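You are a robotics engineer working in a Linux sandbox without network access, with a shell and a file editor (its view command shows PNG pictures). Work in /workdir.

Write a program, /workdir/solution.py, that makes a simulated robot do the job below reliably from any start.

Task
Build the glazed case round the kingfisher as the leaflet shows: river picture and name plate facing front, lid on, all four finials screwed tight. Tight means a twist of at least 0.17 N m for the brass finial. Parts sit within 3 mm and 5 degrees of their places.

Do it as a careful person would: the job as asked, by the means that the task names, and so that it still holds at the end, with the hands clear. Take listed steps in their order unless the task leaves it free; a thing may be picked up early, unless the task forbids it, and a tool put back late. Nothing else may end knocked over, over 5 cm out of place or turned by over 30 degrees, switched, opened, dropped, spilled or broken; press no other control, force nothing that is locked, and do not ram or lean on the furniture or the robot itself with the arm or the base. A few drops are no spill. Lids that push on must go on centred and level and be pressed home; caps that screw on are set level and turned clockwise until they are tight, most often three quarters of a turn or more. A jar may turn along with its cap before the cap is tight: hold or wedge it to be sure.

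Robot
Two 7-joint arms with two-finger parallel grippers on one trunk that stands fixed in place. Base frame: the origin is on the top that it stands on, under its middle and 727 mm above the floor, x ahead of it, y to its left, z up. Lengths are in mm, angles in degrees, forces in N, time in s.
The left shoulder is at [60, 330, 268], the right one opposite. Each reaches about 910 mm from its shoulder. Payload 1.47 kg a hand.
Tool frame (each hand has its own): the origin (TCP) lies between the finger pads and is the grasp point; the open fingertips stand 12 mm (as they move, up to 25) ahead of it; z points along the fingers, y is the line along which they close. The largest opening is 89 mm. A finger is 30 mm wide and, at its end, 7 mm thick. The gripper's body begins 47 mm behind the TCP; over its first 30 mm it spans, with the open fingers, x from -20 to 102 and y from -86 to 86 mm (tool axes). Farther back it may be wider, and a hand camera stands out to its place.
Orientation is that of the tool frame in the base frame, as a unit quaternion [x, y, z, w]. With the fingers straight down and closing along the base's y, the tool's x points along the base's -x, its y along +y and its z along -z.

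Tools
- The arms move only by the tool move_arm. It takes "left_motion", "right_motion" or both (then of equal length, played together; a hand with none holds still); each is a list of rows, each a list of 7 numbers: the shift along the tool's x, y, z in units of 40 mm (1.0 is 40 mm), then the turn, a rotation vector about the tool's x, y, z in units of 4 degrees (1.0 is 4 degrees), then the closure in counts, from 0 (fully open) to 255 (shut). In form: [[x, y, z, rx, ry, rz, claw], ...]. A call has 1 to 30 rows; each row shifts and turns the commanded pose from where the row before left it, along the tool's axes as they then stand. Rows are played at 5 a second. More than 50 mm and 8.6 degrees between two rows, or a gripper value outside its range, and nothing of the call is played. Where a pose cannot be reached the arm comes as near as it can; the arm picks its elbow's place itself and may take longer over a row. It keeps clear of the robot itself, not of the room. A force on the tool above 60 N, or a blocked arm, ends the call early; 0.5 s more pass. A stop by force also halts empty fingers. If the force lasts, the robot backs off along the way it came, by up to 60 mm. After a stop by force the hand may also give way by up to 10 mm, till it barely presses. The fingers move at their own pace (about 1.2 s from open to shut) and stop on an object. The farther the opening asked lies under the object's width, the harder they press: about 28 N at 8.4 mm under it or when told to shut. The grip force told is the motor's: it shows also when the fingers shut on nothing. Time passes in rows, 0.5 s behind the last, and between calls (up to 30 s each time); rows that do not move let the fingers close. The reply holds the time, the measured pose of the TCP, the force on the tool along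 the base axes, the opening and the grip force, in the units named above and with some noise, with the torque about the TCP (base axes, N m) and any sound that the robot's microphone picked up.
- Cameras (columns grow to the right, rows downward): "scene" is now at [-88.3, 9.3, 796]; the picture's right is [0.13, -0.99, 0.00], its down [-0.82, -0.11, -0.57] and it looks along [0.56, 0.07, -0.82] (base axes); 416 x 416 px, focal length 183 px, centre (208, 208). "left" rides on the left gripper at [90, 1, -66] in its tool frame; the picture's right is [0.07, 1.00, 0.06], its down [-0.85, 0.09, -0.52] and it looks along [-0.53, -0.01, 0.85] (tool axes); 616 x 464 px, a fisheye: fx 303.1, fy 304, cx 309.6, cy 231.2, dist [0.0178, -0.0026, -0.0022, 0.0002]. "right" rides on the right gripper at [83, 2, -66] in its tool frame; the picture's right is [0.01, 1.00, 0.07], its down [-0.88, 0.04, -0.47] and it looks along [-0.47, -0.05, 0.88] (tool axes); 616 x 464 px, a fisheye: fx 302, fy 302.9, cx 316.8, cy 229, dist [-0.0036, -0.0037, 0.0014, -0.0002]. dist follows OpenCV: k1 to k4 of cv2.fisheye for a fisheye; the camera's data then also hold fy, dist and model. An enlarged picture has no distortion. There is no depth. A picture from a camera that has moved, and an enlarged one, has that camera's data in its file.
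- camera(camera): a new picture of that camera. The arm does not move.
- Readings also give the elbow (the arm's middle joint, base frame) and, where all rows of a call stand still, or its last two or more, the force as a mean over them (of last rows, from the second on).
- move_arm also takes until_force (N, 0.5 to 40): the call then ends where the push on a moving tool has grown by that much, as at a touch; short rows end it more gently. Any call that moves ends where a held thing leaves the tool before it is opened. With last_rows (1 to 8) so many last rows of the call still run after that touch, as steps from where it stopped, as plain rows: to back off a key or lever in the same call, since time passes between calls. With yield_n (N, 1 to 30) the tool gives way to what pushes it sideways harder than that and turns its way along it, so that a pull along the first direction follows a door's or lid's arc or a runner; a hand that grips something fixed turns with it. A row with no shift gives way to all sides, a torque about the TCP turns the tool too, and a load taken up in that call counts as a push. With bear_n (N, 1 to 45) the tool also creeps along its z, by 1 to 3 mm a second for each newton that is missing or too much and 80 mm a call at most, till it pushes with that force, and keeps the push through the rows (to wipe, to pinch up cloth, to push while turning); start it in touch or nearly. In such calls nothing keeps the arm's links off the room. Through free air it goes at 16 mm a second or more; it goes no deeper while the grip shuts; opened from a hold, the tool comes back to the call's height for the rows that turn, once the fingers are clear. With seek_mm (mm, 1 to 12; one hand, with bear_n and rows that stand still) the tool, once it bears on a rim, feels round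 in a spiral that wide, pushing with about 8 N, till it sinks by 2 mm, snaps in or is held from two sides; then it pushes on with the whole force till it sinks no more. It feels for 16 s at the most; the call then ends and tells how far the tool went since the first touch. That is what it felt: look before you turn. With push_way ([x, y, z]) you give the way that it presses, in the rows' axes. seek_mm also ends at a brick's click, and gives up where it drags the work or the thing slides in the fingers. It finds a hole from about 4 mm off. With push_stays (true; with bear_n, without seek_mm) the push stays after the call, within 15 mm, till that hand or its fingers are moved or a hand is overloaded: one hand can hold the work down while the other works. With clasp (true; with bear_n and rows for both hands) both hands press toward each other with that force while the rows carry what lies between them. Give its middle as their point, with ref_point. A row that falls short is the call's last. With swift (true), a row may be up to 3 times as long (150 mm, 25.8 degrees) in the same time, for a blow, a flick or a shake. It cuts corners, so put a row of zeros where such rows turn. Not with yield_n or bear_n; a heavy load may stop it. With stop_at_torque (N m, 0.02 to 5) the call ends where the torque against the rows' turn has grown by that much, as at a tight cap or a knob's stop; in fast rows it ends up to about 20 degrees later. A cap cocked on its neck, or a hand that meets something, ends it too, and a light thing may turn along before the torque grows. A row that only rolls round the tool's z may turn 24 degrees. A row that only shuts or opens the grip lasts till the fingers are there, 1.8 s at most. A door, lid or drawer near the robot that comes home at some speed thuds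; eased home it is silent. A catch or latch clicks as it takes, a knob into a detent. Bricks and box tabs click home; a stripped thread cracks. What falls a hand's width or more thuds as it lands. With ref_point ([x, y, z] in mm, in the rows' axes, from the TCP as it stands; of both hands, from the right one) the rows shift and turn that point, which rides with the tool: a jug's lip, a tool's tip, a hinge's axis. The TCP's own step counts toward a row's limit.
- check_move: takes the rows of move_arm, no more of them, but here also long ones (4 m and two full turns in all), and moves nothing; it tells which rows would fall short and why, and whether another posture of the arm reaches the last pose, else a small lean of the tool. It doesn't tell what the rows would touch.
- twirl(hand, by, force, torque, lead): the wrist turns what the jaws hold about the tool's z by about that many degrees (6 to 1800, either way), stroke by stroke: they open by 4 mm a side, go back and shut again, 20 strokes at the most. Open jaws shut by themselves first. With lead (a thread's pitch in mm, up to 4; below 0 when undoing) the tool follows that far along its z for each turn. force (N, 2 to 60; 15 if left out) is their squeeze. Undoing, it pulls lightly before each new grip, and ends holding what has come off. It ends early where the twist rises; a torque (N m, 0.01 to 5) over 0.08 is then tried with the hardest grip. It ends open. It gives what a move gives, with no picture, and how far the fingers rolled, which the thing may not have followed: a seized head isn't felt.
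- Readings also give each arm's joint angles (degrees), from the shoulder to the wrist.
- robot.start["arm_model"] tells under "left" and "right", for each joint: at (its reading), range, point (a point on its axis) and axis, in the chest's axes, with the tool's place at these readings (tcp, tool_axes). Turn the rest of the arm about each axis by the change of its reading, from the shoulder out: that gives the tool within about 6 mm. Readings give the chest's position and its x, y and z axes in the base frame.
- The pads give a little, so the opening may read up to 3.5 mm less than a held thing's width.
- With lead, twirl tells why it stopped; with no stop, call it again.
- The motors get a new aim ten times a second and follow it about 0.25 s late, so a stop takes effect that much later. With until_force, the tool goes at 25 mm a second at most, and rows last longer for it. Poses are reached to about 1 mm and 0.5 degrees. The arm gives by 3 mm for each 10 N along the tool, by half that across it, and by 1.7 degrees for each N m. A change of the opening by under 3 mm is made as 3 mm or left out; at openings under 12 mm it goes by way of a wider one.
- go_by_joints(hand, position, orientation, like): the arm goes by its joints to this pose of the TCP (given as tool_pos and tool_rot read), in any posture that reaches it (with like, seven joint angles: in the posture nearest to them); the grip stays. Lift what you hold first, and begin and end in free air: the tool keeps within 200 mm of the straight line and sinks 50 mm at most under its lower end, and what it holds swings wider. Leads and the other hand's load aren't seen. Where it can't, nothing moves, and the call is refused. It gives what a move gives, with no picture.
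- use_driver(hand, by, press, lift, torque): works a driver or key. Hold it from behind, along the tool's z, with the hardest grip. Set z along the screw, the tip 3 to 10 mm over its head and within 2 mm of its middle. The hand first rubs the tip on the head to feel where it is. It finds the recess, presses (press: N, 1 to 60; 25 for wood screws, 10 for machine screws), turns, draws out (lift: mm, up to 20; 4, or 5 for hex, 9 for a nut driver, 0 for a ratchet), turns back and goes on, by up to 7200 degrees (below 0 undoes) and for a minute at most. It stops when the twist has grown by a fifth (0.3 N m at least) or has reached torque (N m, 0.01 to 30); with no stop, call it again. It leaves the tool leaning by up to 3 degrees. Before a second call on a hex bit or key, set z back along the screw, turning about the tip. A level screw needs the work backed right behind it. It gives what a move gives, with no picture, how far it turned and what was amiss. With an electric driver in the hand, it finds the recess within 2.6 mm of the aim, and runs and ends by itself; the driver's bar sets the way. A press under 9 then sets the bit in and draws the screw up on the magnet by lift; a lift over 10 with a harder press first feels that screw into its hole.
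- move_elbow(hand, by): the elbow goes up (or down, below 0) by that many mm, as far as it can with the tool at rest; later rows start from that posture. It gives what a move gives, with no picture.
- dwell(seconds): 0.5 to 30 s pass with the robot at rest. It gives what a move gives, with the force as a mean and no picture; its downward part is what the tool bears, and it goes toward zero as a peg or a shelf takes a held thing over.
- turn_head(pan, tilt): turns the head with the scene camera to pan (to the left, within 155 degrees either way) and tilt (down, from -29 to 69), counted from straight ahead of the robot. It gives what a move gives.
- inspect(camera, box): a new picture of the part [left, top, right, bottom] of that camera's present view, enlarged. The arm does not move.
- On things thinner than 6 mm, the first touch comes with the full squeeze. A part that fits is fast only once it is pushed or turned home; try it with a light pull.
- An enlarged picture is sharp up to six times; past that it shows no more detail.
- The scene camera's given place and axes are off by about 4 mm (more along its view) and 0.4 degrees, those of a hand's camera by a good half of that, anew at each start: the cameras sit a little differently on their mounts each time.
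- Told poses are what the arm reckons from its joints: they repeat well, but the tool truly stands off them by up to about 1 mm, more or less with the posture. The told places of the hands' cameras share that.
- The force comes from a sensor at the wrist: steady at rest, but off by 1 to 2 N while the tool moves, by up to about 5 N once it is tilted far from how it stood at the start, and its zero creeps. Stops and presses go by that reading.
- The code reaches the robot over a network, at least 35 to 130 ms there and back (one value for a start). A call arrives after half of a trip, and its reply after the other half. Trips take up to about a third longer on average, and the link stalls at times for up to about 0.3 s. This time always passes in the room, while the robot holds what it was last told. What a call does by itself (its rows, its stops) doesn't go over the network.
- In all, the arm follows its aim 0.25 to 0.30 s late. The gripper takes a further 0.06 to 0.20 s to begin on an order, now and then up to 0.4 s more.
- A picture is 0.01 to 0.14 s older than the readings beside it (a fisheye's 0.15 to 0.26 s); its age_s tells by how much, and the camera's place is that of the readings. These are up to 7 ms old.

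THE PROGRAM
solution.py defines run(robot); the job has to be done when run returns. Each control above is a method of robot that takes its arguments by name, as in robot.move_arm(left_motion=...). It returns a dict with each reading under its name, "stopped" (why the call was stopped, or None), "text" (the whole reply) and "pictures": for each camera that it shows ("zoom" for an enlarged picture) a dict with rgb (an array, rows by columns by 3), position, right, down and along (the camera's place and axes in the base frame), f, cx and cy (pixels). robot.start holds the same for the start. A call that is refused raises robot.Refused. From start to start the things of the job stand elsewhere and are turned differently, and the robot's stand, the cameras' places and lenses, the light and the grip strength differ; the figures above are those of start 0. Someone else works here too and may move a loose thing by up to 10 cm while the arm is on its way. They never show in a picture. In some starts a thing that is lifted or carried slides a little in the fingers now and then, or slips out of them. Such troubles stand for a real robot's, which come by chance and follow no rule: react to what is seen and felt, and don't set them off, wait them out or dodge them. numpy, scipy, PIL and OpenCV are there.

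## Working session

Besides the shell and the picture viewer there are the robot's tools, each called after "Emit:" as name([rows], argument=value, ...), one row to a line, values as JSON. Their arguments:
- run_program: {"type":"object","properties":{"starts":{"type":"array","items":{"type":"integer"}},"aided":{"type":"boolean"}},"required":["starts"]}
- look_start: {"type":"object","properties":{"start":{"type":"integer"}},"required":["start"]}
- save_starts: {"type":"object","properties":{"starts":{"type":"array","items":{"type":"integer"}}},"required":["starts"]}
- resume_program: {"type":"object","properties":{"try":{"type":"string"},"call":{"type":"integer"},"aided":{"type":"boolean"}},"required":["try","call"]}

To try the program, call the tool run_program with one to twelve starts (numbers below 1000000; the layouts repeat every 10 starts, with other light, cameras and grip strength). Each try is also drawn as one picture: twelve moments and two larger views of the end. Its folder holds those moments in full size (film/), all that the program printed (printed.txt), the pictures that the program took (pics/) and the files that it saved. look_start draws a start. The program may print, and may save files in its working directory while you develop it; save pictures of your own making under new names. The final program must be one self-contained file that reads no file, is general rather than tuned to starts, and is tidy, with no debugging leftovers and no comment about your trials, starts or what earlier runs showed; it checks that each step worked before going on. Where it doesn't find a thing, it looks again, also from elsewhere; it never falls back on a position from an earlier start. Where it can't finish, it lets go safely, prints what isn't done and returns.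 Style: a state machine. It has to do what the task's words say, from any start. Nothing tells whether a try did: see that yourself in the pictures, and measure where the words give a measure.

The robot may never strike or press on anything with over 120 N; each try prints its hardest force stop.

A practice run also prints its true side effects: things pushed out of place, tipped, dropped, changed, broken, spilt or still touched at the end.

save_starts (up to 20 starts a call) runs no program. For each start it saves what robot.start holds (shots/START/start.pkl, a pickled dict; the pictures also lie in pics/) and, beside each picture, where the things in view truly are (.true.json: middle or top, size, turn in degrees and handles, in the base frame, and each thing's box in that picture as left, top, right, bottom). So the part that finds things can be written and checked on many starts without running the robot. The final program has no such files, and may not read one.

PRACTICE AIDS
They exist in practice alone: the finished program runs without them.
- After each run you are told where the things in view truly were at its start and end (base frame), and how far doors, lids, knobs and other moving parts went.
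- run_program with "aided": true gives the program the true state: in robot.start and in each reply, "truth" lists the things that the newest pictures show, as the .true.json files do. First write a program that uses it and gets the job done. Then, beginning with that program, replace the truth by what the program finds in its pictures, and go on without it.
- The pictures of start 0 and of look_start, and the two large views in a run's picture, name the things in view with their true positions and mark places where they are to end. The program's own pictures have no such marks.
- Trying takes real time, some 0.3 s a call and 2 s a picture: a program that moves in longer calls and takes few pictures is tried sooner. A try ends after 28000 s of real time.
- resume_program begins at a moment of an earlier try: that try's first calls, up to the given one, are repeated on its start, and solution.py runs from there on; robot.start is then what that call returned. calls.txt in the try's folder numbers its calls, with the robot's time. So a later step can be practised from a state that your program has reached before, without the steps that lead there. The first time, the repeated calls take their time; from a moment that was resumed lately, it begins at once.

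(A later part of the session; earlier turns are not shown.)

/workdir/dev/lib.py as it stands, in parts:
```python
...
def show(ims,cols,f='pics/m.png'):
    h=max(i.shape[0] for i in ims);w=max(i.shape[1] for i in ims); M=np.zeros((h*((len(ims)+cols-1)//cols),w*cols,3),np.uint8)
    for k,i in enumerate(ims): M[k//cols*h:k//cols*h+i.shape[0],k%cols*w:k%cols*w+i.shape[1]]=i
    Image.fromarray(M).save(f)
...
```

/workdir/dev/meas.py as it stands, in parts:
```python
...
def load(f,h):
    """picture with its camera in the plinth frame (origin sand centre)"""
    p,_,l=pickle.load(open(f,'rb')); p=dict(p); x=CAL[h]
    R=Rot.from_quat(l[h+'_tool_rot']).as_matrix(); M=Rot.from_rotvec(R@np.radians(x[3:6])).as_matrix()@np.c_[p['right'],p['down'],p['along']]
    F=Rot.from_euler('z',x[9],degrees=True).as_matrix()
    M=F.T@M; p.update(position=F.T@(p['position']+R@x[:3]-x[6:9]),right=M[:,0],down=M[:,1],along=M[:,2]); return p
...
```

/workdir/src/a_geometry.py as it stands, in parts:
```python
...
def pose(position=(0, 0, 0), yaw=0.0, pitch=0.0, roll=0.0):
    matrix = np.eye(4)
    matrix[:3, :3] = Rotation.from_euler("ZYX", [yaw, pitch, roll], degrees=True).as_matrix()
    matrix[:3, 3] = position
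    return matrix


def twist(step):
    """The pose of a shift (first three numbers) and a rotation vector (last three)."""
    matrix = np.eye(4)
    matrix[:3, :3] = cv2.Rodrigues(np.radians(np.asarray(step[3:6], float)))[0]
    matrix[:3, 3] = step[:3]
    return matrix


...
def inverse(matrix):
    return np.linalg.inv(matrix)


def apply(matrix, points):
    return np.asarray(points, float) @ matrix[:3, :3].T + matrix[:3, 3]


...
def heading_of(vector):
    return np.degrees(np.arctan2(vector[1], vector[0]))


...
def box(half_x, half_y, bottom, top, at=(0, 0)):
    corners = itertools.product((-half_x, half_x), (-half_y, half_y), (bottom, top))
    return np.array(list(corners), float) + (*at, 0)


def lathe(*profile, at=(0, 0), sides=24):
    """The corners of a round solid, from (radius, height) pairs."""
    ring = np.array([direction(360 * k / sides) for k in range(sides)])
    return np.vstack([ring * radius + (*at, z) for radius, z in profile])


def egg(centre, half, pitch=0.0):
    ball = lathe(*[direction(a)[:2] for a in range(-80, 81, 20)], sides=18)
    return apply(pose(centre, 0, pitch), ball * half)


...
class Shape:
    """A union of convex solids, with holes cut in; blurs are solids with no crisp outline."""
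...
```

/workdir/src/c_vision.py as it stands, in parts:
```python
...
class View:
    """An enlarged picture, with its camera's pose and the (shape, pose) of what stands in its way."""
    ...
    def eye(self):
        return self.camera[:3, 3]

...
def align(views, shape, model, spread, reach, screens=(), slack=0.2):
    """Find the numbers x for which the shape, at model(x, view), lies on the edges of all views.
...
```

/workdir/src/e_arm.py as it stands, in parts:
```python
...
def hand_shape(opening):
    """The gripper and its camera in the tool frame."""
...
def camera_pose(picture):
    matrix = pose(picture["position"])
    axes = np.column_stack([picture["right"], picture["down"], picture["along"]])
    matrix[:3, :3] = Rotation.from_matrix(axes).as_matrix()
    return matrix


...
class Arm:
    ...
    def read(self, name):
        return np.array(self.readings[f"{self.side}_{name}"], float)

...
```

Emit:
run_program(starts=[20,21,22,23,25,26,27,28,29], aided=true)

```text
start 20: the program ran to its end; ended at 73 s after 52 calls; force stops 0; side effects: none; picture: runs/010_start20/film.png
truly, at the start (base frame, mm): case plinth middle [525.0, 31.0, 88.0], turned 58.0 degrees; grooved pillar middle [460.0, -137.0, 64.0], turned -18.0 degrees; grooved pillar middle [451.0, -173.0, 64.0], turned 106.0 degrees; grooved pillar middle [407.0, -124.0, 64.0], turned 135.0 degrees; grooved pillar middle [390.0, -159.0, 64.0], turned -119.0 degrees; painted backdrop middle [261.0, -78.0, 66.0], turned 58.0 degrees; narrow pane middle [263.0, -206.0, 66.0], turned 58.0 degrees; narrow pane middle [326.0, -246.0, 66.0], turned 58.0 degrees; wide pane middle [340.0, -84.0, 66.0], turned 58.0 degrees; kingfisher middle [666.0, 146.0, 63.0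], turned 58.0 degrees; reed tuft middle [713.0, 221.0, 53.0], turned 19.0 degrees; river pebble middle [748.0, 276.0, 20.0], turned -65.0 degrees; kingfisher name plate middle [398.0, -286.0, 19.0], turned -122.0 degrees; case lid middle [551.0, 313.0, 24.0], turned 58.0 degrees; brass finial middle [596.0, 193.0, 14.0], turned 88.0 degrees; brass finial middle [631.0, 232.0, 14.0], turned -64.0 degrees
truly, at the end (base frame, mm): case plinth middle [525.0, 31.0, 88.0], turned 58.0 degrees; grooved pillar middle [460.0, -137.0, 64.0], turned -18.0 degrees; grooved pillar middle [451.0, -173.0, 64.0], turned 106.0 degrees; grooved pillar middle [407.0, -124.0, 64.0], turned 135.0 degrees; grooved pillar middle [390.0, -159.0, 64.0], turned -119.0 degrees; painted backdrop middle [261.0, -78.0, 66.0], turned 58.0 degrees; narrow pane middle [263.0, -206.0, 66.0], turned 58.0 degrees; narrow pane middle [326.0, -246.0, 66.0], turned 58.0 degrees; wide pane middle [340.0, -84.0, 66.0], turned 58.0 degrees; kingfisher middle [666.0, 146.0, 63.0], turned 58.0 degrees; reed tuft middle [713.0, 221.0, 53.0], turned 19.0 degrees; river pebble middle [748.0, 276.0, 20.0], turned -65.0 degrees; kingfisher name plate middle [398.0, -286.0, 19.0], turned -122.0 degrees; case lid middle [551.0, 313.0, 24.0], turned 58.0 degrees; brass finial middle [596.0, 193.0, 14.0], turned 88.0 degrees; brass finial middle [631.0, 232.0, 14.0], turned -64.0 degrees
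clock 12:48:05
['stopped', 'text', '4.16 times; it has an f, cx and cy of its own', 'truth', 'pictures']
left [460.  299.2 325.5] [-21.1 -13.8  -4.  129.5  55.4  85.6  62.3]
right [ 583.3 -232.   323.9] [-11.6  22.8  -0.1  85.3  51.7 100.   61.2]
real 83.9934937953949 sim 72.9

start 21: the program ran to its end; ended at 74 s after 52 calls; force stops 0; side effects: none; picture: runs/010_start21/film.png
truly, at the start (base frame, mm): case plinth middle [451.0, -5.0, 92.0], turned 37.0 degrees; grooved pillar middle [331.0, -140.0, 67.0], turned 130.0 degrees; grooved pillar middle [302.0, -178.0, 67.0], turned -144.0 degrees; grooved pillar middle [291.0, -109.0, 67.0], turned 124.0 degrees; grooved pillar middle [248.0, -163.0, 67.0], turned -15.0 degrees; painted backdrop middle [159.0, -13.0, 69.0], turned 37.0 degrees; narrow pane middle [114.0, -137.0, 69.0], turned 37.0 degrees; narrow pane middle [160.0, -198.0, 69.0], turned 37.0 degrees; wide pane middle [232.0, -48.0, 69.0], turned 37.0 degrees; kingfisher middle [629.0, 54.0, 66.0], turned 37.0 degrees; reed tuft middle [701.0, 109.0, 56.0], turned -52.0 degrees; river pebble middle [755.0, 149.0, 22.0], turned -162.0 degrees; kingfisher name plate middle [214.0, -263.0, 21.0], turned -145.0 degrees; case lid middle [579.0, 256.0, 26.0], turned 37.0 degrees; brass finial middle [584.0, 98.0, 16.0], turned -129.0 degrees; brass finial middle [611.0, 125.0, 16.0], turned -34.0 degrees
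truly, at the end (base frame, mm): case plinth middle [451.0, -5.0, 92.0], turned 37.0 degrees; grooved pillar middle [331.0, -140.0, 67.0], turned 130.0 degrees; grooved pillar middle [302.0, -178.0, 67.0], turned -144.0 degrees; grooved pillar middle [291.0, -109.0, 67.0], turned 124.0 degrees; grooved pillar middle [248.0, -163.0, 67.0], turned -15.0 degrees; painted backdrop middle [159.0, -13.0, 69.0], turned 37.0 degrees; narrow pane middle [114.0, -137.0, 69.0], turned 37.0 degrees; narrow pane middle [160.0, -198.0, 69.0], turned 37.0 degrees; wide pane middle [232.0, -48.0, 69.0], turned 37.0 degrees; kingfisher middle [629.0, 54.0, 66.0], turned 37.0 degrees; reed tuft middle [701.0, 109.0, 56.0], turned -52.0 degrees; river pebble middle [755.0, 149.0, 22.0], turned -162.0 degrees; kingfisher name plate middle [214.0, -263.0, 21.0], turned -145.0 degrees; case lid middle [579.0, 256.0, 26.0], turned 37.0 degrees; brass finial middle [584.0, 98.0, 16.0], turned -129.0 degrees; brass finial middle [611.0, 125.0, 16.0], turned -34.0 degrees
clock 12:46:51
['stopped', 'text', '4.16 times; it has an f, cx and cy of its own', 'truth', 'pictures']
left [485.3 275.2 321.1] [ -7.4   3.2 -12.5 110.9  50.   98.5  54.7]
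right [ 408.7 -273.6  324.7] [-24.3 -21.6  -0.9 136.3  53.8  90.2  60.4]
real 86.75145721435547 sim 73.6

start 22: the program ran to its end; ended at 69 s after 51 calls; force stops 0; side effects: none; picture: runs/010_start22/film.png
truly, at the start (base frame, mm): case plinth middle [535.0, -4.0, 88.0], turned 54.0 degrees; grooved pillar middle [451.0, -179.0, 64.0], turned -118.0 degrees; grooved pillar middle [418.0, -217.0, 64.0], turned 58.0 degrees; grooved pillar middle [422.0, -136.0, 64.0], turned 148.0 degrees; grooved pillar middle [386.0, -184.0, 64.0], turned 119.0 degrees; painted backdrop middle [343.0, -106.0, 66.0], turned 54.0 degrees; narrow pane middle [257.0, -222.0, 66.0], turned 54.0 degrees; narrow pane middle [317.0, -266.0, 66.0], turned 54.0 degrees; wide pane middle [264.0, -94.0, 66.0], turned 54.0 degrees; kingfisher middle [684.0, 100.0, 63.0], turned 54.0 degrees; reed tuft middle [736.0, 171.0, 53.0], turned 17.0 degrees; river pebble middle [775.0, 224.0, 20.0], turned 2.0 degrees; kingfisher name plate middle [385.0, -311.0, 19.0], turned -126.0 degrees; case lid middle [581.0, 275.0, 24.0], turned 54.0 degrees; brass finial middle [628.0, 126.0, 14.0], turned -109.0 degrees; brass finial middle [659.0, 172.0, 14.0], turned -97.0 degrees
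truly, at the end (base frame, mm): case plinth middle [535.0, -4.0, 88.0], turned 54.0 degrees; grooved pillar middle [451.0, -179.0, 64.0], turned -118.0 degrees; grooved pillar middle [418.0, -217.0, 64.0], turned 58.0 degrees; grooved pillar middle [422.0, -136.0, 64.0], turned 148.0 degrees; grooved pillar middle [386.0, -184.0, 64.0], turned 119.0 degrees; painted backdrop middle [343.0, -106.0, 66.0], turned 54.0 degrees; narrow pane middle [257.0, -222.0, 66.0], turned 54.0 degrees; narrow pane middle [317.0, -266.0, 66.0], turned 54.0 degrees; wide pane middle [264.0, -94.0, 66.0], turned 54.0 degrees; kingfisher middle [684.0, 100.0, 63.0], turned 54.0 degrees; reed tuft middle [736.0, 171.0, 53.0], turned 17.0 degrees; river pebble middle [775.0, 224.0, 20.0], turned 2.0 degrees; kingfisher name plate middle [385.0, -311.0, 19.0], turned -126.0 degrees; case lid middle [581.0, 275.0, 24.0], turned 54.0 degrees; brass finial middle [628.0, 126.0, 14.0], turned -109.0 degrees; brass finial middle [659.0, 172.0, 14.0], turned -97.0 degrees
clock 12:46:55
['stopped', 'text', '4.16 times; it has an f, cx and cy of its own', 'truth', 'pictures']
left [489.  274.9 321. ] [-19.1  -7.6  -0.9 124.   56.4  84.7  62.1]
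right [ 574.2 -273.6  317.8] [-16.3  20.1   0.   89.8  50.9  99.   59.4]
real 83.52514863014221 sim 68.5

start 23: the program ran to its end; ended at 70 s after 52 calls; force stops 0; side effects: none; picture: runs/010_start23/film.png
truly, at the start (base frame, mm): case plinth middle [456.0, 20.0, 88.0], turned 39.0 degrees; grooved pillar middle [342.0, -144.0, 64.0], turned -153.0 degrees; grooved pillar middle [287.0, -189.0, 64.0], turned -102.0 degrees; grooved pillar middle [322.0, -98.0, 64.0], turned -154.0 degrees; grooved pillar middle [275.0, -111.0, 64.0], turned 77.0 degrees; painted backdrop middle [239.0, -32.0, 66.0], turned 39.0 degrees; narrow pane middle [124.0, -126.0, 66.0], turned 39.0 degrees; narrow pane middle [173.0, -186.0, 66.0], turned 39.0 degrees; wide pane middle [164.0, -1.0, 66.0], turned 39.0 degrees; kingfisher middle [630.0, 87.0, 63.0], turned 39.0 degrees; reed tuft middle [701.0, 144.0, 52.0], turned -152.0 degrees; river pebble middle [752.0, 187.0, 18.0], turned 150.0 degrees; kingfisher name plate middle [230.0, -248.0, 18.0], turned -141.0 degrees; case lid middle [572.0, 286.0, 22.0], turned 39.0 degrees; brass finial middle [553.0, 151.0, 12.0], turned 114.0 degrees; brass finial middle [630.0, 176.0, 12.0], turned -147.0 degrees
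truly, at the end (base frame, mm): case plinth middle [456.0, 20.0, 88.0], turned 39.0 degrees; grooved pillar middle [342.0, -144.0, 64.0], turned -153.0 degrees; grooved pillar middle [287.0, -189.0, 64.0], turned -102.0 degrees; grooved pillar middle [322.0, -98.0, 64.0], turned -154.0 degrees; grooved pillar middle [275.0, -111.0, 64.0], turned 77.0 degrees; painted backdrop middle [239.0, -32.0, 66.0], turned 39.0 degrees; narrow pane middle [124.0, -126.0, 66.0], turned 39.0 degrees; narrow pane middle [173.0, -186.0, 66.0], turned 39.0 degrees; wide pane middle [164.0, -1.0, 66.0], turned 39.0 degrees; kingfisher middle [630.0, 87.0, 63.0], turned 39.0 degrees; reed tuft middle [701.0, 144.0, 52.0], turned -152.0 degrees; river pebble middle [752.0, 187.0, 18.0], turned 150.0 degrees; kingfisher name plate middle [230.0, -248.0, 18.0], turned -141.0 degrees; case lid middle [572.0, 286.0, 22.0], turned 39.0 degrees; brass finial middle [553.0, 151.0, 12.0], turned 114.0 degrees; brass finial middle [630.0, 176.0, 12.0], turned -147.0 degrees
clock 12:48:05
['stopped', 'text', '4.16 times; it has an f, cx and cy of its own', 'truth', 'pictures']
left [478.6 304.2 321.3] [-11.8   2.9 -12.1 110.8  48.6 100.1  53.4]
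right [ 421.3 -252.5  318.1] [-19.5 -19.3  -1.1 135.5  55.2  87.3  60.6]
real 81.65100979804993 sim 70.2

start 25: the program ran to its end; ended at 69 s after 52 calls; force stops 0; side effects: none; picture: runs/010_start25/film.png
truly, at the start (base frame, mm): case plinth middle [436.0, 48.0, 91.0], turned 46.0 degrees; grooved pillar middle [362.0, -121.0, 67.0], turned -127.0 degrees; grooved pillar middle [306.0, -137.0, 67.0], turned -112.0 degrees; grooved pillar middle [316.0, -80.0, 67.0], turned 62.0 degrees; grooved pillar middle [266.0, -110.0, 67.0], turned -71.0 degrees; painted backdrop middle [233.0, -27.0, 69.0], turned 46.0 degrees; narrow pane middle [133.0, -130.0, 69.0], turned 46.0 degrees; narrow pane middle [186.0, -182.0, 69.0], turned 46.0 degrees; wide pane middle [156.0, -4.0, 69.0], turned 46.0 degrees; kingfisher middle [597.0, 131.0, 66.0], turned 46.0 degrees; reed tuft middle [658.0, 195.0, 56.0], turned -90.0 degrees; river pebble middle [704.0, 242.0, 23.0], turned 55.0 degrees; kingfisher name plate middle [248.0, -235.0, 23.0], turned -134.0 degrees; case lid middle [519.0, 318.0, 27.0], turned 46.0 degrees; brass finial middle [544.0, 177.0, 17.0], turned -32.0 degrees; brass finial middle [563.0, 209.0, 17.0], turned 5.0 degrees
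truly, at the end (base frame, mm): case plinth middle [436.0, 48.0, 91.0], turned 46.0 degrees; grooved pillar middle [362.0, -121.0, 67.0], turned -127.0 degrees; grooved pillar middle [306.0, -137.0, 67.0], turned -112.0 degrees; grooved pillar middle [316.0, -80.0, 67.0], turned 62.0 degrees; grooved pillar middle [266.0, -110.0, 67.0], turned -71.0 degrees; painted backdrop middle [233.0, -27.0, 69.0], turned 46.0 degrees; narrow pane middle [133.0, -130.0, 69.0], turned 46.0 degrees; narrow pane middle [186.0, -182.0, 69.0], turned 46.0 degrees; wide pane middle [156.0, -4.0, 69.0], turned 46.0 degrees; kingfisher middle [597.0, 131.0, 66.0], turned 46.0 degrees; reed tuft middle [658.0, 195.0, 56.0], turned -90.0 degrees; river pebble middle [704.0, 242.0, 23.0], turned 55.0 degrees; kingfisher name plate middle [248.0, -235.0, 23.0], turned -134.0 degrees; case lid middle [519.0, 318.0, 27.0], turned 46.0 degrees; brass finial middle [544.0, 177.0, 17.0], turned -32.0 degrees; brass finial middle [563.0, 209.0, 17.0], turned 5.0 degrees
clock 12:47:56
['stopped', 'text', '4.16 times; it has an f, cx and cy of its own', 'truth', 'pictures']
left [425.  329.5 329.5] [-25.9  -8.8  -5.1 122.6  47.6  99.7  53.8]
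right [ 430.7 -219.8  324.5] [-13.5 -14.8  -1.1 130.5  54.8  88.5  60.3]
real 82.08309268951416 sim 69.0

start 26: the program ran to its end; ended at 71 s after 52 calls; force stops 0; side effects: none; picture: runs/010_start26/film.png
truly, at the start (base frame, mm): case plinth middle [442.0, -10.0, 89.0], turned 39.0 degrees; grooved pillar middle [346.0, -169.0, 65.0], turned -145.0 degrees; grooved pillar middle [285.0, -215.0, 65.0], turned 55.0 degrees; grooved pillar middle [300.0, -129.0, 65.0], turned -116.0 degrees; grooved pillar middle [255.0, -148.0, 65.0], turned -37.0 degrees; painted backdrop middle [232.0, -61.0, 67.0], turned 39.0 degrees; narrow pane middle [120.0, -152.0, 67.0], turned 39.0 degrees; narrow pane middle [167.0, -210.0, 67.0], turned 39.0 degrees; wide pane middle [159.0, -30.0, 67.0], turned 39.0 degrees; kingfisher middle [612.0, 55.0, 64.0], turned 39.0 degrees; reed tuft middle [680.0, 111.0, 54.0], turned 41.0 degrees; river pebble middle [731.0, 152.0, 21.0], turned 66.0 degrees; kingfisher name plate middle [223.0, -270.0, 20.0], turned -141.0 degrees; case lid middle [555.0, 249.0, 25.0], turned 39.0 degrees; brass finial middle [564.0, 86.0, 15.0], turned 76.0 degrees; brass finial middle [612.0, 120.0, 15.0], turned -55.0 degrees
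truly, at the end (base frame, mm): case plinth middle [442.0, -10.0, 89.0], turned 39.0 degrees; grooved pillar middle [346.0, -169.0, 65.0], turned -145.0 degrees; grooved pillar middle [285.0, -215.0, 65.0], turned 55.0 degrees; grooved pillar middle [300.0, -129.0, 65.0], turned -116.0 degrees; grooved pillar middle [255.0, -148.0, 65.0], turned -37.0 degrees; painted backdrop middle [232.0, -61.0, 67.0], turned 39.0 degrees; narrow pane middle [120.0, -152.0, 67.0], turned 39.0 degrees; narrow pane middle [167.0, -210.0, 67.0], turned 39.0 degrees; wide pane middle [159.0, -30.0, 67.0], turned 39.0 degrees; kingfisher middle [612.0, 55.0, 64.0], turned 39.0 degrees; reed tuft middle [680.0, 111.0, 54.0], turned 41.0 degrees; river pebble middle [731.0, 152.0, 21.0], turned 66.0 degrees; kingfisher name plate middle [223.0, -270.0, 20.0], turned -141.0 degrees; case lid middle [555.0, 249.0, 25.0], turned 39.0 degrees; brass finial middle [564.0, 86.0, 15.0], turned 76.0 degrees; brass finial middle [612.0, 120.0, 15.0], turned -55.0 degrees
clock 12:46:49
['stopped', 'text', '4.16 times; it has an f, cx and cy of its own', 'truth', 'pictures']
left [470.2 267.6 323.1] [ -3.   -1.4 -16.3 115.9  50.1  96.1  56.1]
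right [ 407.1 -280.3  327.2] [-25.  -19.9  -1.2 134.2  52.4  92.7  59. ]
real 84.77131247520447 sim 70.6

start 27: the program ran to its end; ended at 69 s after 52 calls; force stops 0; side effects: none; picture: runs/010_start27/film.png
truly, at the start (base frame, mm): case plinth middle [445.0, 30.0, 90.0], turned 44.0 degrees; grooved pillar middle [356.0, -125.0, 67.0], turned -136.0 degrees; grooved pillar middle [331.0, -162.0, 67.0], turned 99.0 degrees; grooved pillar middle [310.0, -99.0, 67.0], turned -125.0 degrees; grooved pillar middle [271.0, -124.0, 67.0], turned 16.0 degrees; painted backdrop middle [241.0, -40.0, 68.0], turned 44.0 degrees; narrow pane middle [138.0, -140.0, 68.0], turned 44.0 degrees; narrow pane middle [189.0, -193.0, 68.0], turned 44.0 degrees; wide pane middle [165.0, -16.0, 68.0], turned 44.0 degrees; kingfisher middle [608.0, 108.0, 65.0], turned 44.0 degrees; reed tuft middle [671.0, 170.0, 55.0], turned 32.0 degrees; river pebble middle [718.0, 215.0, 23.0], turned 31.0 degrees; kingfisher name plate middle [250.0, -248.0, 22.0], turned -136.0 degrees; case lid middle [535.0, 296.0, 26.0], turned 44.0 degrees; brass finial middle [559.0, 162.0, 17.0], turned 159.0 degrees; brass finial middle [602.0, 188.0, 17.0], turned -10.0 degrees
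truly, at the end (base frame, mm): case plinth middle [445.0, 30.0, 90.0], turned 44.0 degrees; grooved pillar middle [356.0, -125.0, 67.0], turned -136.0 degrees; grooved pillar middle [331.0, -162.0, 67.0], turned 99.0 degrees; grooved pillar middle [310.0, -99.0, 67.0], turned -125.0 degrees; grooved pillar middle [271.0, -124.0, 67.0], turned 16.0 degrees; painted backdrop middle [241.0, -40.0, 68.0], turned 44.0 degrees; narrow pane middle [138.0, -140.0, 68.0], turned 44.0 degrees; narrow pane middle [189.0, -193.0, 68.0], turned 44.0 degrees; wide pane middle [165.0, -16.0, 68.0], turned 44.0 degrees; kingfisher middle [608.0, 108.0, 65.0], turned 44.0 degrees; reed tuft middle [671.0, 170.0, 55.0], turned 32.0 degrees; river pebble middle [718.0, 215.0, 23.0], turned 31.0 degrees; kingfisher name plate middle [250.0, -248.0, 22.0], turned -136.0 degrees; case lid middle [535.0, 296.0, 26.0], turned 44.0 degrees; brass finial middle [559.0, 162.0, 17.0], turned 159.0 degrees; brass finial middle [602.0, 188.0, 17.0], turned -10.0 degrees
clock 12:48:57
['stopped', 'text', '4.16 times; it has an f, cx and cy of its own', 'truth', 'pictures']
left [439.4 307.1 329.5] [-22.3  -7.2  -4.5 121.1  48.8  98.2  54.9]
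right [ 438.2 -240.4  322.7] [-16.5 -13.5  -1.  129.2  54.1  89.2  59.8]
real 80.26413822174072 sim 68.5

start 28: the program ran to its end; ended at 72 s after 52 calls; force stops 0; side effects: none; picture: runs/010_start28/film.png
truly, at the start (base frame, mm): case plinth middle [466.0, 7.0, 87.0], turned 48.0 degrees; grooved pillar middle [386.0, -151.0, 64.0], turned -132.0 degrees; grooved pillar middle [335.0, -218.0, 64.0], turned -47.0 degrees; grooved pillar middle [342.0, -111.0, 64.0], turned -132.0 degrees; grooved pillar middle [301.0, -179.0, 64.0], turned -87.0 degrees; painted backdrop middle [266.0, -73.0, 66.0], turned 48.0 degrees; narrow pane middle [170.0, -178.0, 66.0], turned 48.0 degrees; narrow pane middle [224.0, -228.0, 66.0], turned 48.0 degrees; wide pane middle [190.0, -53.0, 66.0], turned 48.0 degrees; kingfisher middle [623.0, 95.0, 63.0], turned 42.0 degrees; reed tuft middle [683.0, 159.0, 53.0], turned 3.0 degrees; river pebble middle [726.0, 207.0, 20.0], turned -99.0 degrees; kingfisher name plate middle [287.0, -280.0, 20.0], turned -132.0 degrees; case lid middle [540.0, 277.0, 24.0], turned 48.0 degrees; brass finial middle [569.0, 120.0, 14.0], turned 23.0 degrees; brass finial middle [601.0, 190.0, 14.0], turned -118.0 degrees
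truly, at the end (base frame, mm): case plinth middle [466.0, 7.0, 87.0], turned 48.0 degrees; grooved pillar middle [386.0, -151.0, 64.0], turned -132.0 degrees; grooved pillar middle [335.0, -218.0, 64.0], turned -47.0 degrees; grooved pillar middle [342.0, -111.0, 64.0], turned -132.0 degrees; grooved pillar middle [301.0, -179.0, 64.0], turned -87.0 degrees; painted backdrop middle [266.0, -73.0, 66.0], turned 48.0 degrees; narrow pane middle [170.0, -178.0, 66.0], turned 48.0 degrees; narrow pane middle [224.0, -228.0, 66.0], turned 48.0 degrees; wide pane middle [190.0, -53.0, 66.0], turned 48.0 degrees; kingfisher middle [623.0, 95.0, 63.0], turned 42.0 degrees; reed tuft middle [683.0, 159.0, 53.0], turned 3.0 degrees; river pebble middle [726.0, 207.0, 20.0], turned -99.0 degrees; kingfisher name plate middle [287.0, -280.0, 20.0], turned -132.0 degrees; case lid middle [540.0, 277.0, 24.0], turned 48.0 degrees; brass finial middle [569.0, 120.0, 14.0], turned 23.0 degrees; brass finial middle [601.0, 190.0, 14.0], turned -118.0 degrees
clock 12:48:06
['stopped', 'text', '4.16 times; it has an f, cx and cy of its own', 'truth', 'pictures']
left [441.3 285.  325.3] [-20.3 -11.3  -3.7 126.4  51.9  92.6  58. ]
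right [ 479.2 -264.5  320.8] [-16.1  -1.9  -2.7 117.2  51.9  93.2  57.2]
real 82.78230261802673 sim 72.0

start 29: the program ran to its end; ended at 69 s after 44 calls; force stops 0; side effects: none; picture: runs/010_start29/film.png
truly, at the start (base frame, mm): case plinth middle [538.0, 124.0, 87.0], turned 76.0 degrees; grooved pillar middle [540.0, -74.0, 63.0], turned -115.0 degrees; grooved pillar middle [527.0, -143.0, 63.0], turned -13.0 degrees; grooved pillar middle [498.0, -53.0, 63.0], turned -87.0 degrees; grooved pillar middle [471.0, -99.0, 63.0], turned -39.0 degrees; painted backdrop middle [324.0, -63.0, 65.0], turned 76.0 degrees; narrow pane middle [366.0, -184.0, 65.0], turned 76.0 degrees; narrow pane middle [438.0, -202.0, 65.0], turned 76.0 degrees; wide pane middle [400.0, -44.0, 65.0], turned 76.0 degrees; kingfisher middle [635.0, 277.0, 62.0], turned 76.0 degrees; reed tuft middle [656.0, 363.0, 51.0], turned 155.0 degrees; river pebble middle [671.0, 426.0, 19.0], turned -143.0 degrees; kingfisher name plate middle [519.0, -216.0, 18.0], turned -104.0 degrees; case lid middle [473.0, 398.0, 22.0], turned 76.0 degrees; brass finial middle [578.0, 266.0, 13.0], turned -52.0 degrees; brass finial middle [573.0, 337.0, 13.0], turned 76.0 degrees
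truly, at the end (base frame, mm): case plinth middle [538.0, 124.0, 87.0], turned 76.0 degrees; grooved pillar middle [540.0, -74.0, 63.0], turned -115.0 degrees; grooved pillar middle [527.0, -143.0, 63.0], turned -13.0 degrees; grooved pillar middle [498.0, -53.0, 63.0], turned -87.0 degrees; grooved pillar middle [471.0, -99.0, 63.0], turned -39.0 degrees; painted backdrop middle [324.0, -63.0, 65.0], turned 76.0 degrees; narrow pane middle [366.0, -184.0, 65.0], turned 76.0 degrees; narrow pane middle [438.0, -202.0, 65.0], turned 76.0 degrees; wide pane middle [400.0, -44.0, 65.0], turned 76.0 degrees; kingfisher middle [635.0, 277.0, 62.0], turned 76.0 degrees; reed tuft middle [656.0, 363.0, 51.0], turned 155.0 degrees; river pebble middle [671.0, 426.0, 19.0], turned -143.0 degrees; kingfisher name plate middle [519.0, -216.0, 18.0], turned -104.0 degrees; case lid middle [473.0, 398.0, 22.0], turned 76.0 degrees; brass finial middle [578.0, 266.0, 13.0], turned -52.0 degrees; brass finial middle [573.0, 337.0, 13.0], turned 76.0 degrees
clock 12:46:51
['stopped', 'text', '4.16 times; it has an f, cx and cy of its own', 'truth', 'pictures']
left [393.6 363.8 322.3] [-40.  -31.1  -2.2 144.6  55.6  85.7  64.8]
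cal right -80 32 [592.1  79.3 297.8] a pose is out of reach
cal right 80 32 [489.1 190.4 297.8] a pose is out of reach
cal right 150 10 [552.4 132.9 260.7] a pose is out of reach
watch right -103.08032488256364 80 [ 670.9 -110.7  319.8] a pose is out of reach
right [ 408.3 -165.5  344.3] [ 26.9 -17.   -0.6 115.   -1.6  83.3 130.8]
real 78.20598483085632 sim 68.8
```

```bash
cd /workdir && python - <<'E'
exec(open('/workdir/dev/lib.py').read())
ims=[]
for s,ks in((21,[0,1,7,9,11,18,20,22]),(22,[0,3,8,10,11,17,19,-1])):
    rec=pickle.load(open(f'runs/010_start{s}/rec.pkl','rb')); print([(r['tag'],r['pic']['f'],r['pic']['rgb'].shape[:2]) for r in rec])
    ims+=[cv2.resize(rec[k]['pic']['rgb'],(440,440),interpolation=cv2.INTER_AREA) for k in ks]
show(ims,4)
E
```

```text
[('scene', 503.2, (416, 416)), ('cal', 566.9, (616, 616)), ('cal', 540.1, (616, 616)), ('cal', 445.3, (616, 616)), ('cal', 508.2, (616, 616)), ('cal', 632.7, (616, 616)), ('cal', 446.5, (616, 616)), ('survey', 645.5, (616, 616)), ('survey', 657.8, (616, 616)), ('survey', 645.5, (616, 616)), ('survey', 659.1, (616, 616)), ('watch', 837.6, (616, 616)), ('cal', 537.3, (616, 616)), ('cal', 688.0, (616, 616)), ('cal', 423.8, (616, 616)), ('cal', 604.7, (616, 616)), ('cal', 687.4, (616, 616)), ('cal', 453.5, (616, 616)), ('survey', 560.7, (616, 616)), ('survey', 551.7, (616, 616)), ('survey', 560.0, (616, 616)), ('survey', 549.5, (616, 616)), ('watch', 868.8, (616, 616))]
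[('scene', 469.4, (416, 416)), ('cal', 607.9, (616, 616)), ('cal', 580.8, (616, 616)), ('cal', 515.8, (616, 616)), ('cal', 523.7, (616, 616)), ('cal', 592.0, (616, 616)), ('cal', 443.9, (616, 616)), ('survey', 621.1, (616, 616)), ('survey', 589.5, (616, 616)), ('survey', 623.9, (616, 616)), ('survey', 589.5, (616, 616)), ('watch', 821.7, (616, 616)), ('cal', 601.6, (616, 616)), ('cal', 703.8, (616, 616)), ('cal', 477.6, (616, 616)), ('cal', 512.6, (616, 616)), ('cal', 633.1, (616, 616)), ('cal', 466.6, (616, 616)), ('survey', 612.8, (616, 616)), ('survey', 612.5, (616, 616)), ('survey', 612.8, (616, 616)), ('survey', 611.7, (616, 616)), ('watch', 848.0, (616, 616))]
```

View /workdir/pics/m.png

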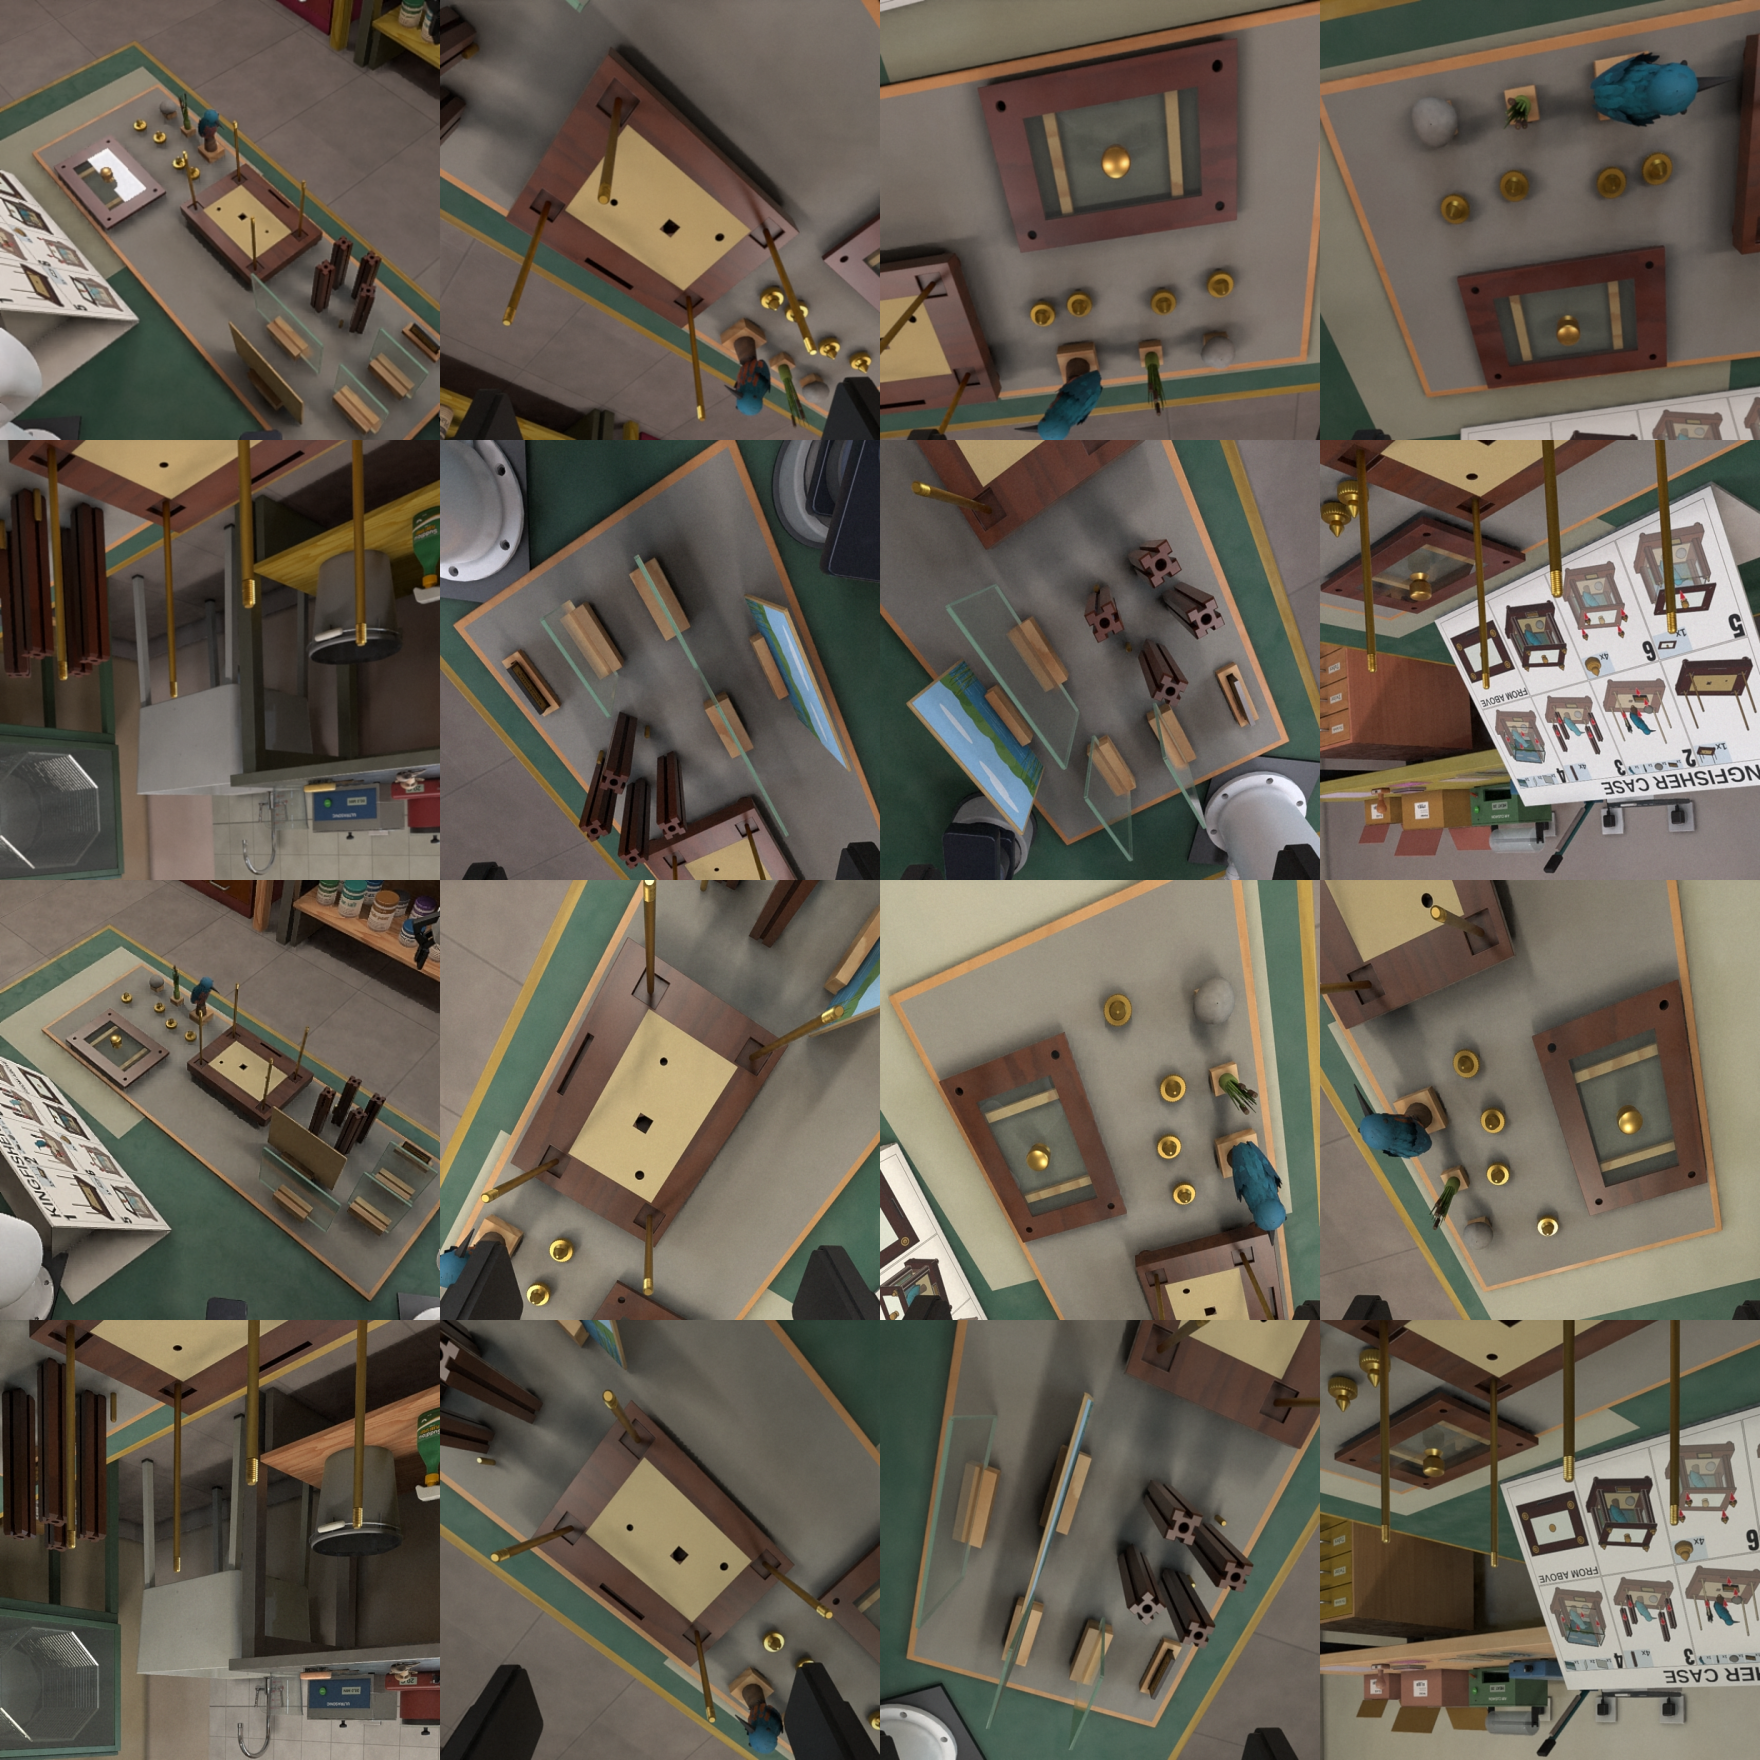

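```bash
cd /workdir && cat > dev/shapes.py <<'E'
RODS=[(85,52),(-85,52),(-85,-52),(85,-52)]
PAR={
'plinth':dict(a=108,b=80,y=-8,bot=8,top=37.4,sa=71,sb=45,r=3,tip=185.6,tr=2,ch=1.6,rec=11.9,sx=28.9,sy=3.3,so=-77.1),
'pillar':dict(a=11,h=135,g=2.35,d=7,r=3.7,fl=3.7),
'wide':dict(a=77.5,t=1.5,h=129),'narrow':dict(a=44.5,t=1.5,h=129),'backdrop':dict(a=77.5,t=1.5,h=129),
'plate':dict(a=28.1,t=2.5,h=29),
'lid':dict(a=100,b=67,h=7,wa=70,wb=41,r=4,kr=11.9,k0=17,k1=27,k2=31,kr2=9,k3=33),
'finial':dict(r=13,h=12,r2=6,z1=17,z2=20,tip=28),
'pebble':dict(r0=14,r1=17.3,r2=18,r3=16.5,r4=11,h=21.8),
'reed':dict(r=7.4,z1=19,r2=5.5,z2=23),
'bird':dict(r0=13,r1=10.3,hx=-17,hz=99,ha=15,hb=12.5,hc=12.5,bx=-54,bz=93.3,bw=3.3,b0=95,b1=103),
}
def make(name,s,**o):
    class p: pass
    p=p(); p.__dict__.update(PAR[name]); p.__dict__.update(o)
    if name=='plinth': return Shape([box(p.a,p.b,p.bot,p.top,(0,p.y)),box(p.sa,p.sb,p.top-.1,38)]+[lathe((p.r,33),(p.r,p.tip-p.ch),(p.tr,p.tip),at=r,sides=16) for r in RODS],
      [lathe((3.4,30),(3.4,38),at=(-42,-12)),lathe((4.4,30),(4.4,38),at=(54,22)),box(6.9,6.9,30,38,(12,0)),box(p.sx,p.sy,30,p.top,(0,p.so))]+[box(p.rec,p.rec,33,p.top,r) for r in RODS],scale=s)
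    if name=='pillar':
        g=box((p.a-p.d)/2,p.g,0,p.h,((p.a+p.d)/2,0)); f=box((p.a-p.d)/2,p.fl,p.h-.005,p.h,((p.a+p.d)/2,0))
        return Shape([box(p.a,p.a,0,p.h)],[lathe((p.r,0),(p.r,p.h))]+[apply(pose(yaw=90*k),c) for k in range(4) for c in (g*(1,1,.97),f)],scale=s)
    if name in('wide','narrow','backdrop','plate'): return Shape([box(p.a,p.t,0,p.h)],scale=s,clear=name in('wide','narrow'))
    if name=='lid': return Shape([box(p.a,p.b,0,p.h),lathe((7,p.k0-4),(p.kr,p.k0),(p.kr,p.k1),(p.kr2,p.k2),(3,p.k3))],[box(p.wa,p.wb,0,p.h)]+[lathe((p.r,0),(p.r,p.h),at=r) for r in RODS],scale=s)
    if name=='finial': return Shape([lathe((p.r,0),(p.r,p.h)),lathe((4,p.z1-3),(p.r2,p.z1),(p.r2*.95,p.z2),(.7,p.tip))],scale=s)
    if name=='pebble': return Shape([lathe((p.r0,0),(p.r1,3),(p.r2,8),(p.r3,14),(p.r4,19.5),(3,p.h)),lathe((1.7,-9),(3,-4),(3,0))],scale=s)
    if name=='reed': return Shape([lathe((p.r-.3,0),(p.r,3),(p.r,p.z1),(p.r2,p.z2)),lathe((2.2,-9),(4,-4),(4,0))],blurs=[lathe((5,23),(9,91),sides=8)],scale=s)
    if name=='bird': return Shape([lathe((p.r0,0),(p.r1,29.5)),box(6.2,6.2,-14,0),egg((p.hx,0,p.hz),(p.ha,p.hb,p.hc)),[(-29,p.bw,(p.b0+p.b1)/2),(-29,-p.bw,(p.b0+p.b1)/2),(-29,0,p.b0),(-29,0,p.b1),(p.bx,0,p.bz)]],blurs=[egg((0,0,57),(19,16,42),-22)],scale=s)
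NAMES={'case plinth':'plinth','grooved pillar':'pillar','wide pane':'wide','narrow pane':'narrow','painted backdrop':'backdrop','kingfisher name plate':'plate','case lid':'lid','brass finial':'finial','river pebble':'pebble','reed tuft':'reed','kingfisher':'bird'}
def truths(rec):
    out={}
    for r in rec:
        T=r['truth']; T=T['things'] if isinstance(T,dict) else T
        for t in T or []: out[(t['name'],tuple(t['centre']))]=t
    return [dict(t,kind=NAMES[t['name']]) for t in out.values() if t['name'] in NAMES]
def true_pose(t,shape): return pose(t['centre'],t['yaw'],0,-t['tilt'])@pose(-shape.middle)
def view(r,corr=None):
    return View(r['pic'],camera_pose(r['pic'])@(np.eye(4) if corr is None else corr[r['side']]),[(hand_shape(round(w)),T) for T,w in r['tools'].values()])
STARTS=[20,21,22,23,25,26,27,28,29]
E
cat > dev/m7.py <<'E'
exec(open('dev/lib.py').read()); exec(open('dev/shapes.py').read())
out={}
for st in STARTS:
    rec=pickle.load(open(f'runs/010_start{st}/rec.pkl','rb')); t=[t for t in truths(rec) if t['kind']=='plinth'][0]
    s=t['size'][0]/216; pl=make('plinth',s); P0=pose(t['centre'][:2]+[t['foot_top_z'][0]],t['yaw'])@pose((0,8*s,0))
    print(st,'true',P0[:3,3],t['yaw'],np.round(np.array(t['size'])/(216,160,185.6)*100,2)); out[st]={}
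    for h in('left','right'):
        V=[view(r) for r in rec if r['tag']=='cal' and r['side']==h]
        def model(x,v): return v.camera@inverse(v.camera@twist(x[:6]))@P0@twist(x[6:12])@np.diag([1+x[12]]*3+[1])
        x,q=align(V,pl,model,[3,3,4,.4,.4,.4,3,3,3,.2,.2,1,.01],6)
        P=P0@twist(x[6:12]); print('   ',h[0],x[:6],P[:3,3],np.degrees(P[:2,2]),'%.2f %.4f %.2f'%(heading_of(P[:,0]),s*(1+x[12]),q),np.round([v.grain*255 for v in V],1))
        out[st][h]=twist(x[:6]); out[st]['P'+h]=P; out[st]['s'+h]=s*(1+x[12])
pickle.dump(out,open('dev/cal10.pkl','wb'))
E
python dev/m7.py
```

```text
20 true [518.69  34.94   1.  ] 58.0 [93.06 93.12 93.21]
    l [ 0.73  0.8   6.06  0.2  -0.23  0.35] [518.24  35.35   4.24] [-0.09  0.05] 57.36 0.9225 0.73 [1.8 2.1 2.  1.6 2.  1.8]
    r [ 1.71 -0.01  6.48  0.19 -0.38  0.51] [518.51  36.09  -0.11] [-0.08 -0.11] 57.10 0.9208 0.60 [3.7 3.1 3.2 3.6 3.3 3.5]
21 true [446.39   1.12   3.  ] 37.0 [95.83 95.62 95.91]
    l [-1.12 -0.66 -3.28 -0.22  0.1  -0.09] [447.09   0.96   2.44] [-0.02  0.09] 36.82 0.9572 0.76 [2.2 2.7 2.5 2.1 2.2 2.1]
    r [ 0.29 -0.52  5.   -0.13  0.48 -0.7 ] [446.48   1.69   2.98] [-0.07 -0.07] 37.82 0.9422 0.69 [3.8 3.  3.3 3.1 2.9 3.4]
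22 true [528.98   0.38   1.  ] 54.0 [93.06 93.12 93.21]
    l [-0.35 -2.81  7.26  0.1   0.35 -0.79] [528.18   0.23  -0.14] [0.2  0.13] 54.12 0.9120 0.74 [2.9 3.3 3.  2.5 3.1 2.9]
    r [ 0.9  -0.44 -1.86  0.11  0.51 -0.42] [528.09   1.59   1.71] [ 0.1  -0.16] 53.95 0.9220 0.68 [2.7 2.  2.1 2.5 2.3 2.5]
23 true [451.18  25.96  -1.  ] 39.0 [95.83 95.62 95.91]
    l [ 0.88 -1.26  7.44  0.22  0.21  0.14] [451.14  26.44  -1.03] [-0.04  0.02] 39.17 0.9421 0.70 [2.7 3.2 3.  2.6 2.7 2.5]
    r [ 4.31 -2.59  6.7   0.18 -0.27  0.58] [451.22  25.72  -0.62] [-0.02  0.05] 38.75 0.9428 0.76 [3.9 3.3 3.6 3.4 3.  3.6]
25 true [430.64  53.17   4.  ] 46.0 [93.06 93.12 93.21]
    l [ 0.45  0.3   5.77  0.04 -0.16 -0.34] [431.    53.88   1.47] [ 0.06 -0.01] 46.23 0.9243 0.68 [2.1 2.6 2.3 1.9 2.2 1.9]
    r [ 1.09 -2.39  5.24 -0.02 -0.03 -0.1 ] [430.96  54.04   2.83] [-0.   -0.11] 45.77 0.9232 0.71 [3.2 2.3 2.7 2.5 2.2 2.7]
26 true [437.32  -4.21   2.  ] 39.0 [93.06 93.12 93.21]
    l [-0.83  1.09  4.48 -0.15 -0.17 -0.09] [436.53  -3.83   3.48] [ 0.04 -0.04] 39.23 0.9086 0.71 [1.7 2.2 1.9 1.4 1.7 1.5]
    r [ 0.14  0.29  9.58  0.13 -0.11  0.3 ] [437.81  -3.9    1.67] [-0.1  -0.13] 39.24 0.9055 0.65 [3.9 3.2 3.5 3.4 3.2 3.5]
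27 true [439.85  35.33   4.  ] 44.0 [92.59 92.5  92.67]
    l [ 0.71  1.75 -2.13 -0.24  0.21 -0.06] [440.08  34.68   3.4 ] [-0.04  0.14] 44.41 0.9293 0.72 [1.9 2.5 2.2 1.6 2.  1.8]
    r [ 2.99 -3.79  2.59 -0.22 -0.17  0.42] [440.57  34.53   4.89] [-0.07  0.15] 43.82 0.9103 0.60 [2.6 1.7 2.1 2.1 1.7 2.2]
28 true [460.52  11.93   2.  ] 48.0 [92.13 92.5  92.67]
    l [ 2.35  0.61  0.79  0.37 -0.37  0.52] [460.31  12.42   0.1 ] [-0.02 -0.08] 47.18 0.9247 0.68 [2.2 2.8 2.5 1.8 2.2 2. ]
    r [-1.54 -3.89  1.56 -0.09 -0.2  -0.02] [460.    12.51   0.28] [ 0.02 -0.01] 47.61 0.9122 0.75 [2.6 1.5 1.8 1.8 1.6 2. ]
29 true [530.78 125.8    0.  ] 76.0 [93.06 93.12 93.21]
    l [-2.99 -1.67 -2.05  0.07 -0.21  0.13] [530.9  125.85  -2.36] [0.01 0.09] 76.44 0.9320 0.66 [1.4 1.8 1.9 1.3 2.  1.7]
    r [-0.44 -1.55 -1.69 -0.02  0.09  0.02] [530.17 125.04   1.19] [ 0.07 -0.02] 76.21 0.9339 0.85 [1.7 1.3 2.2]
```

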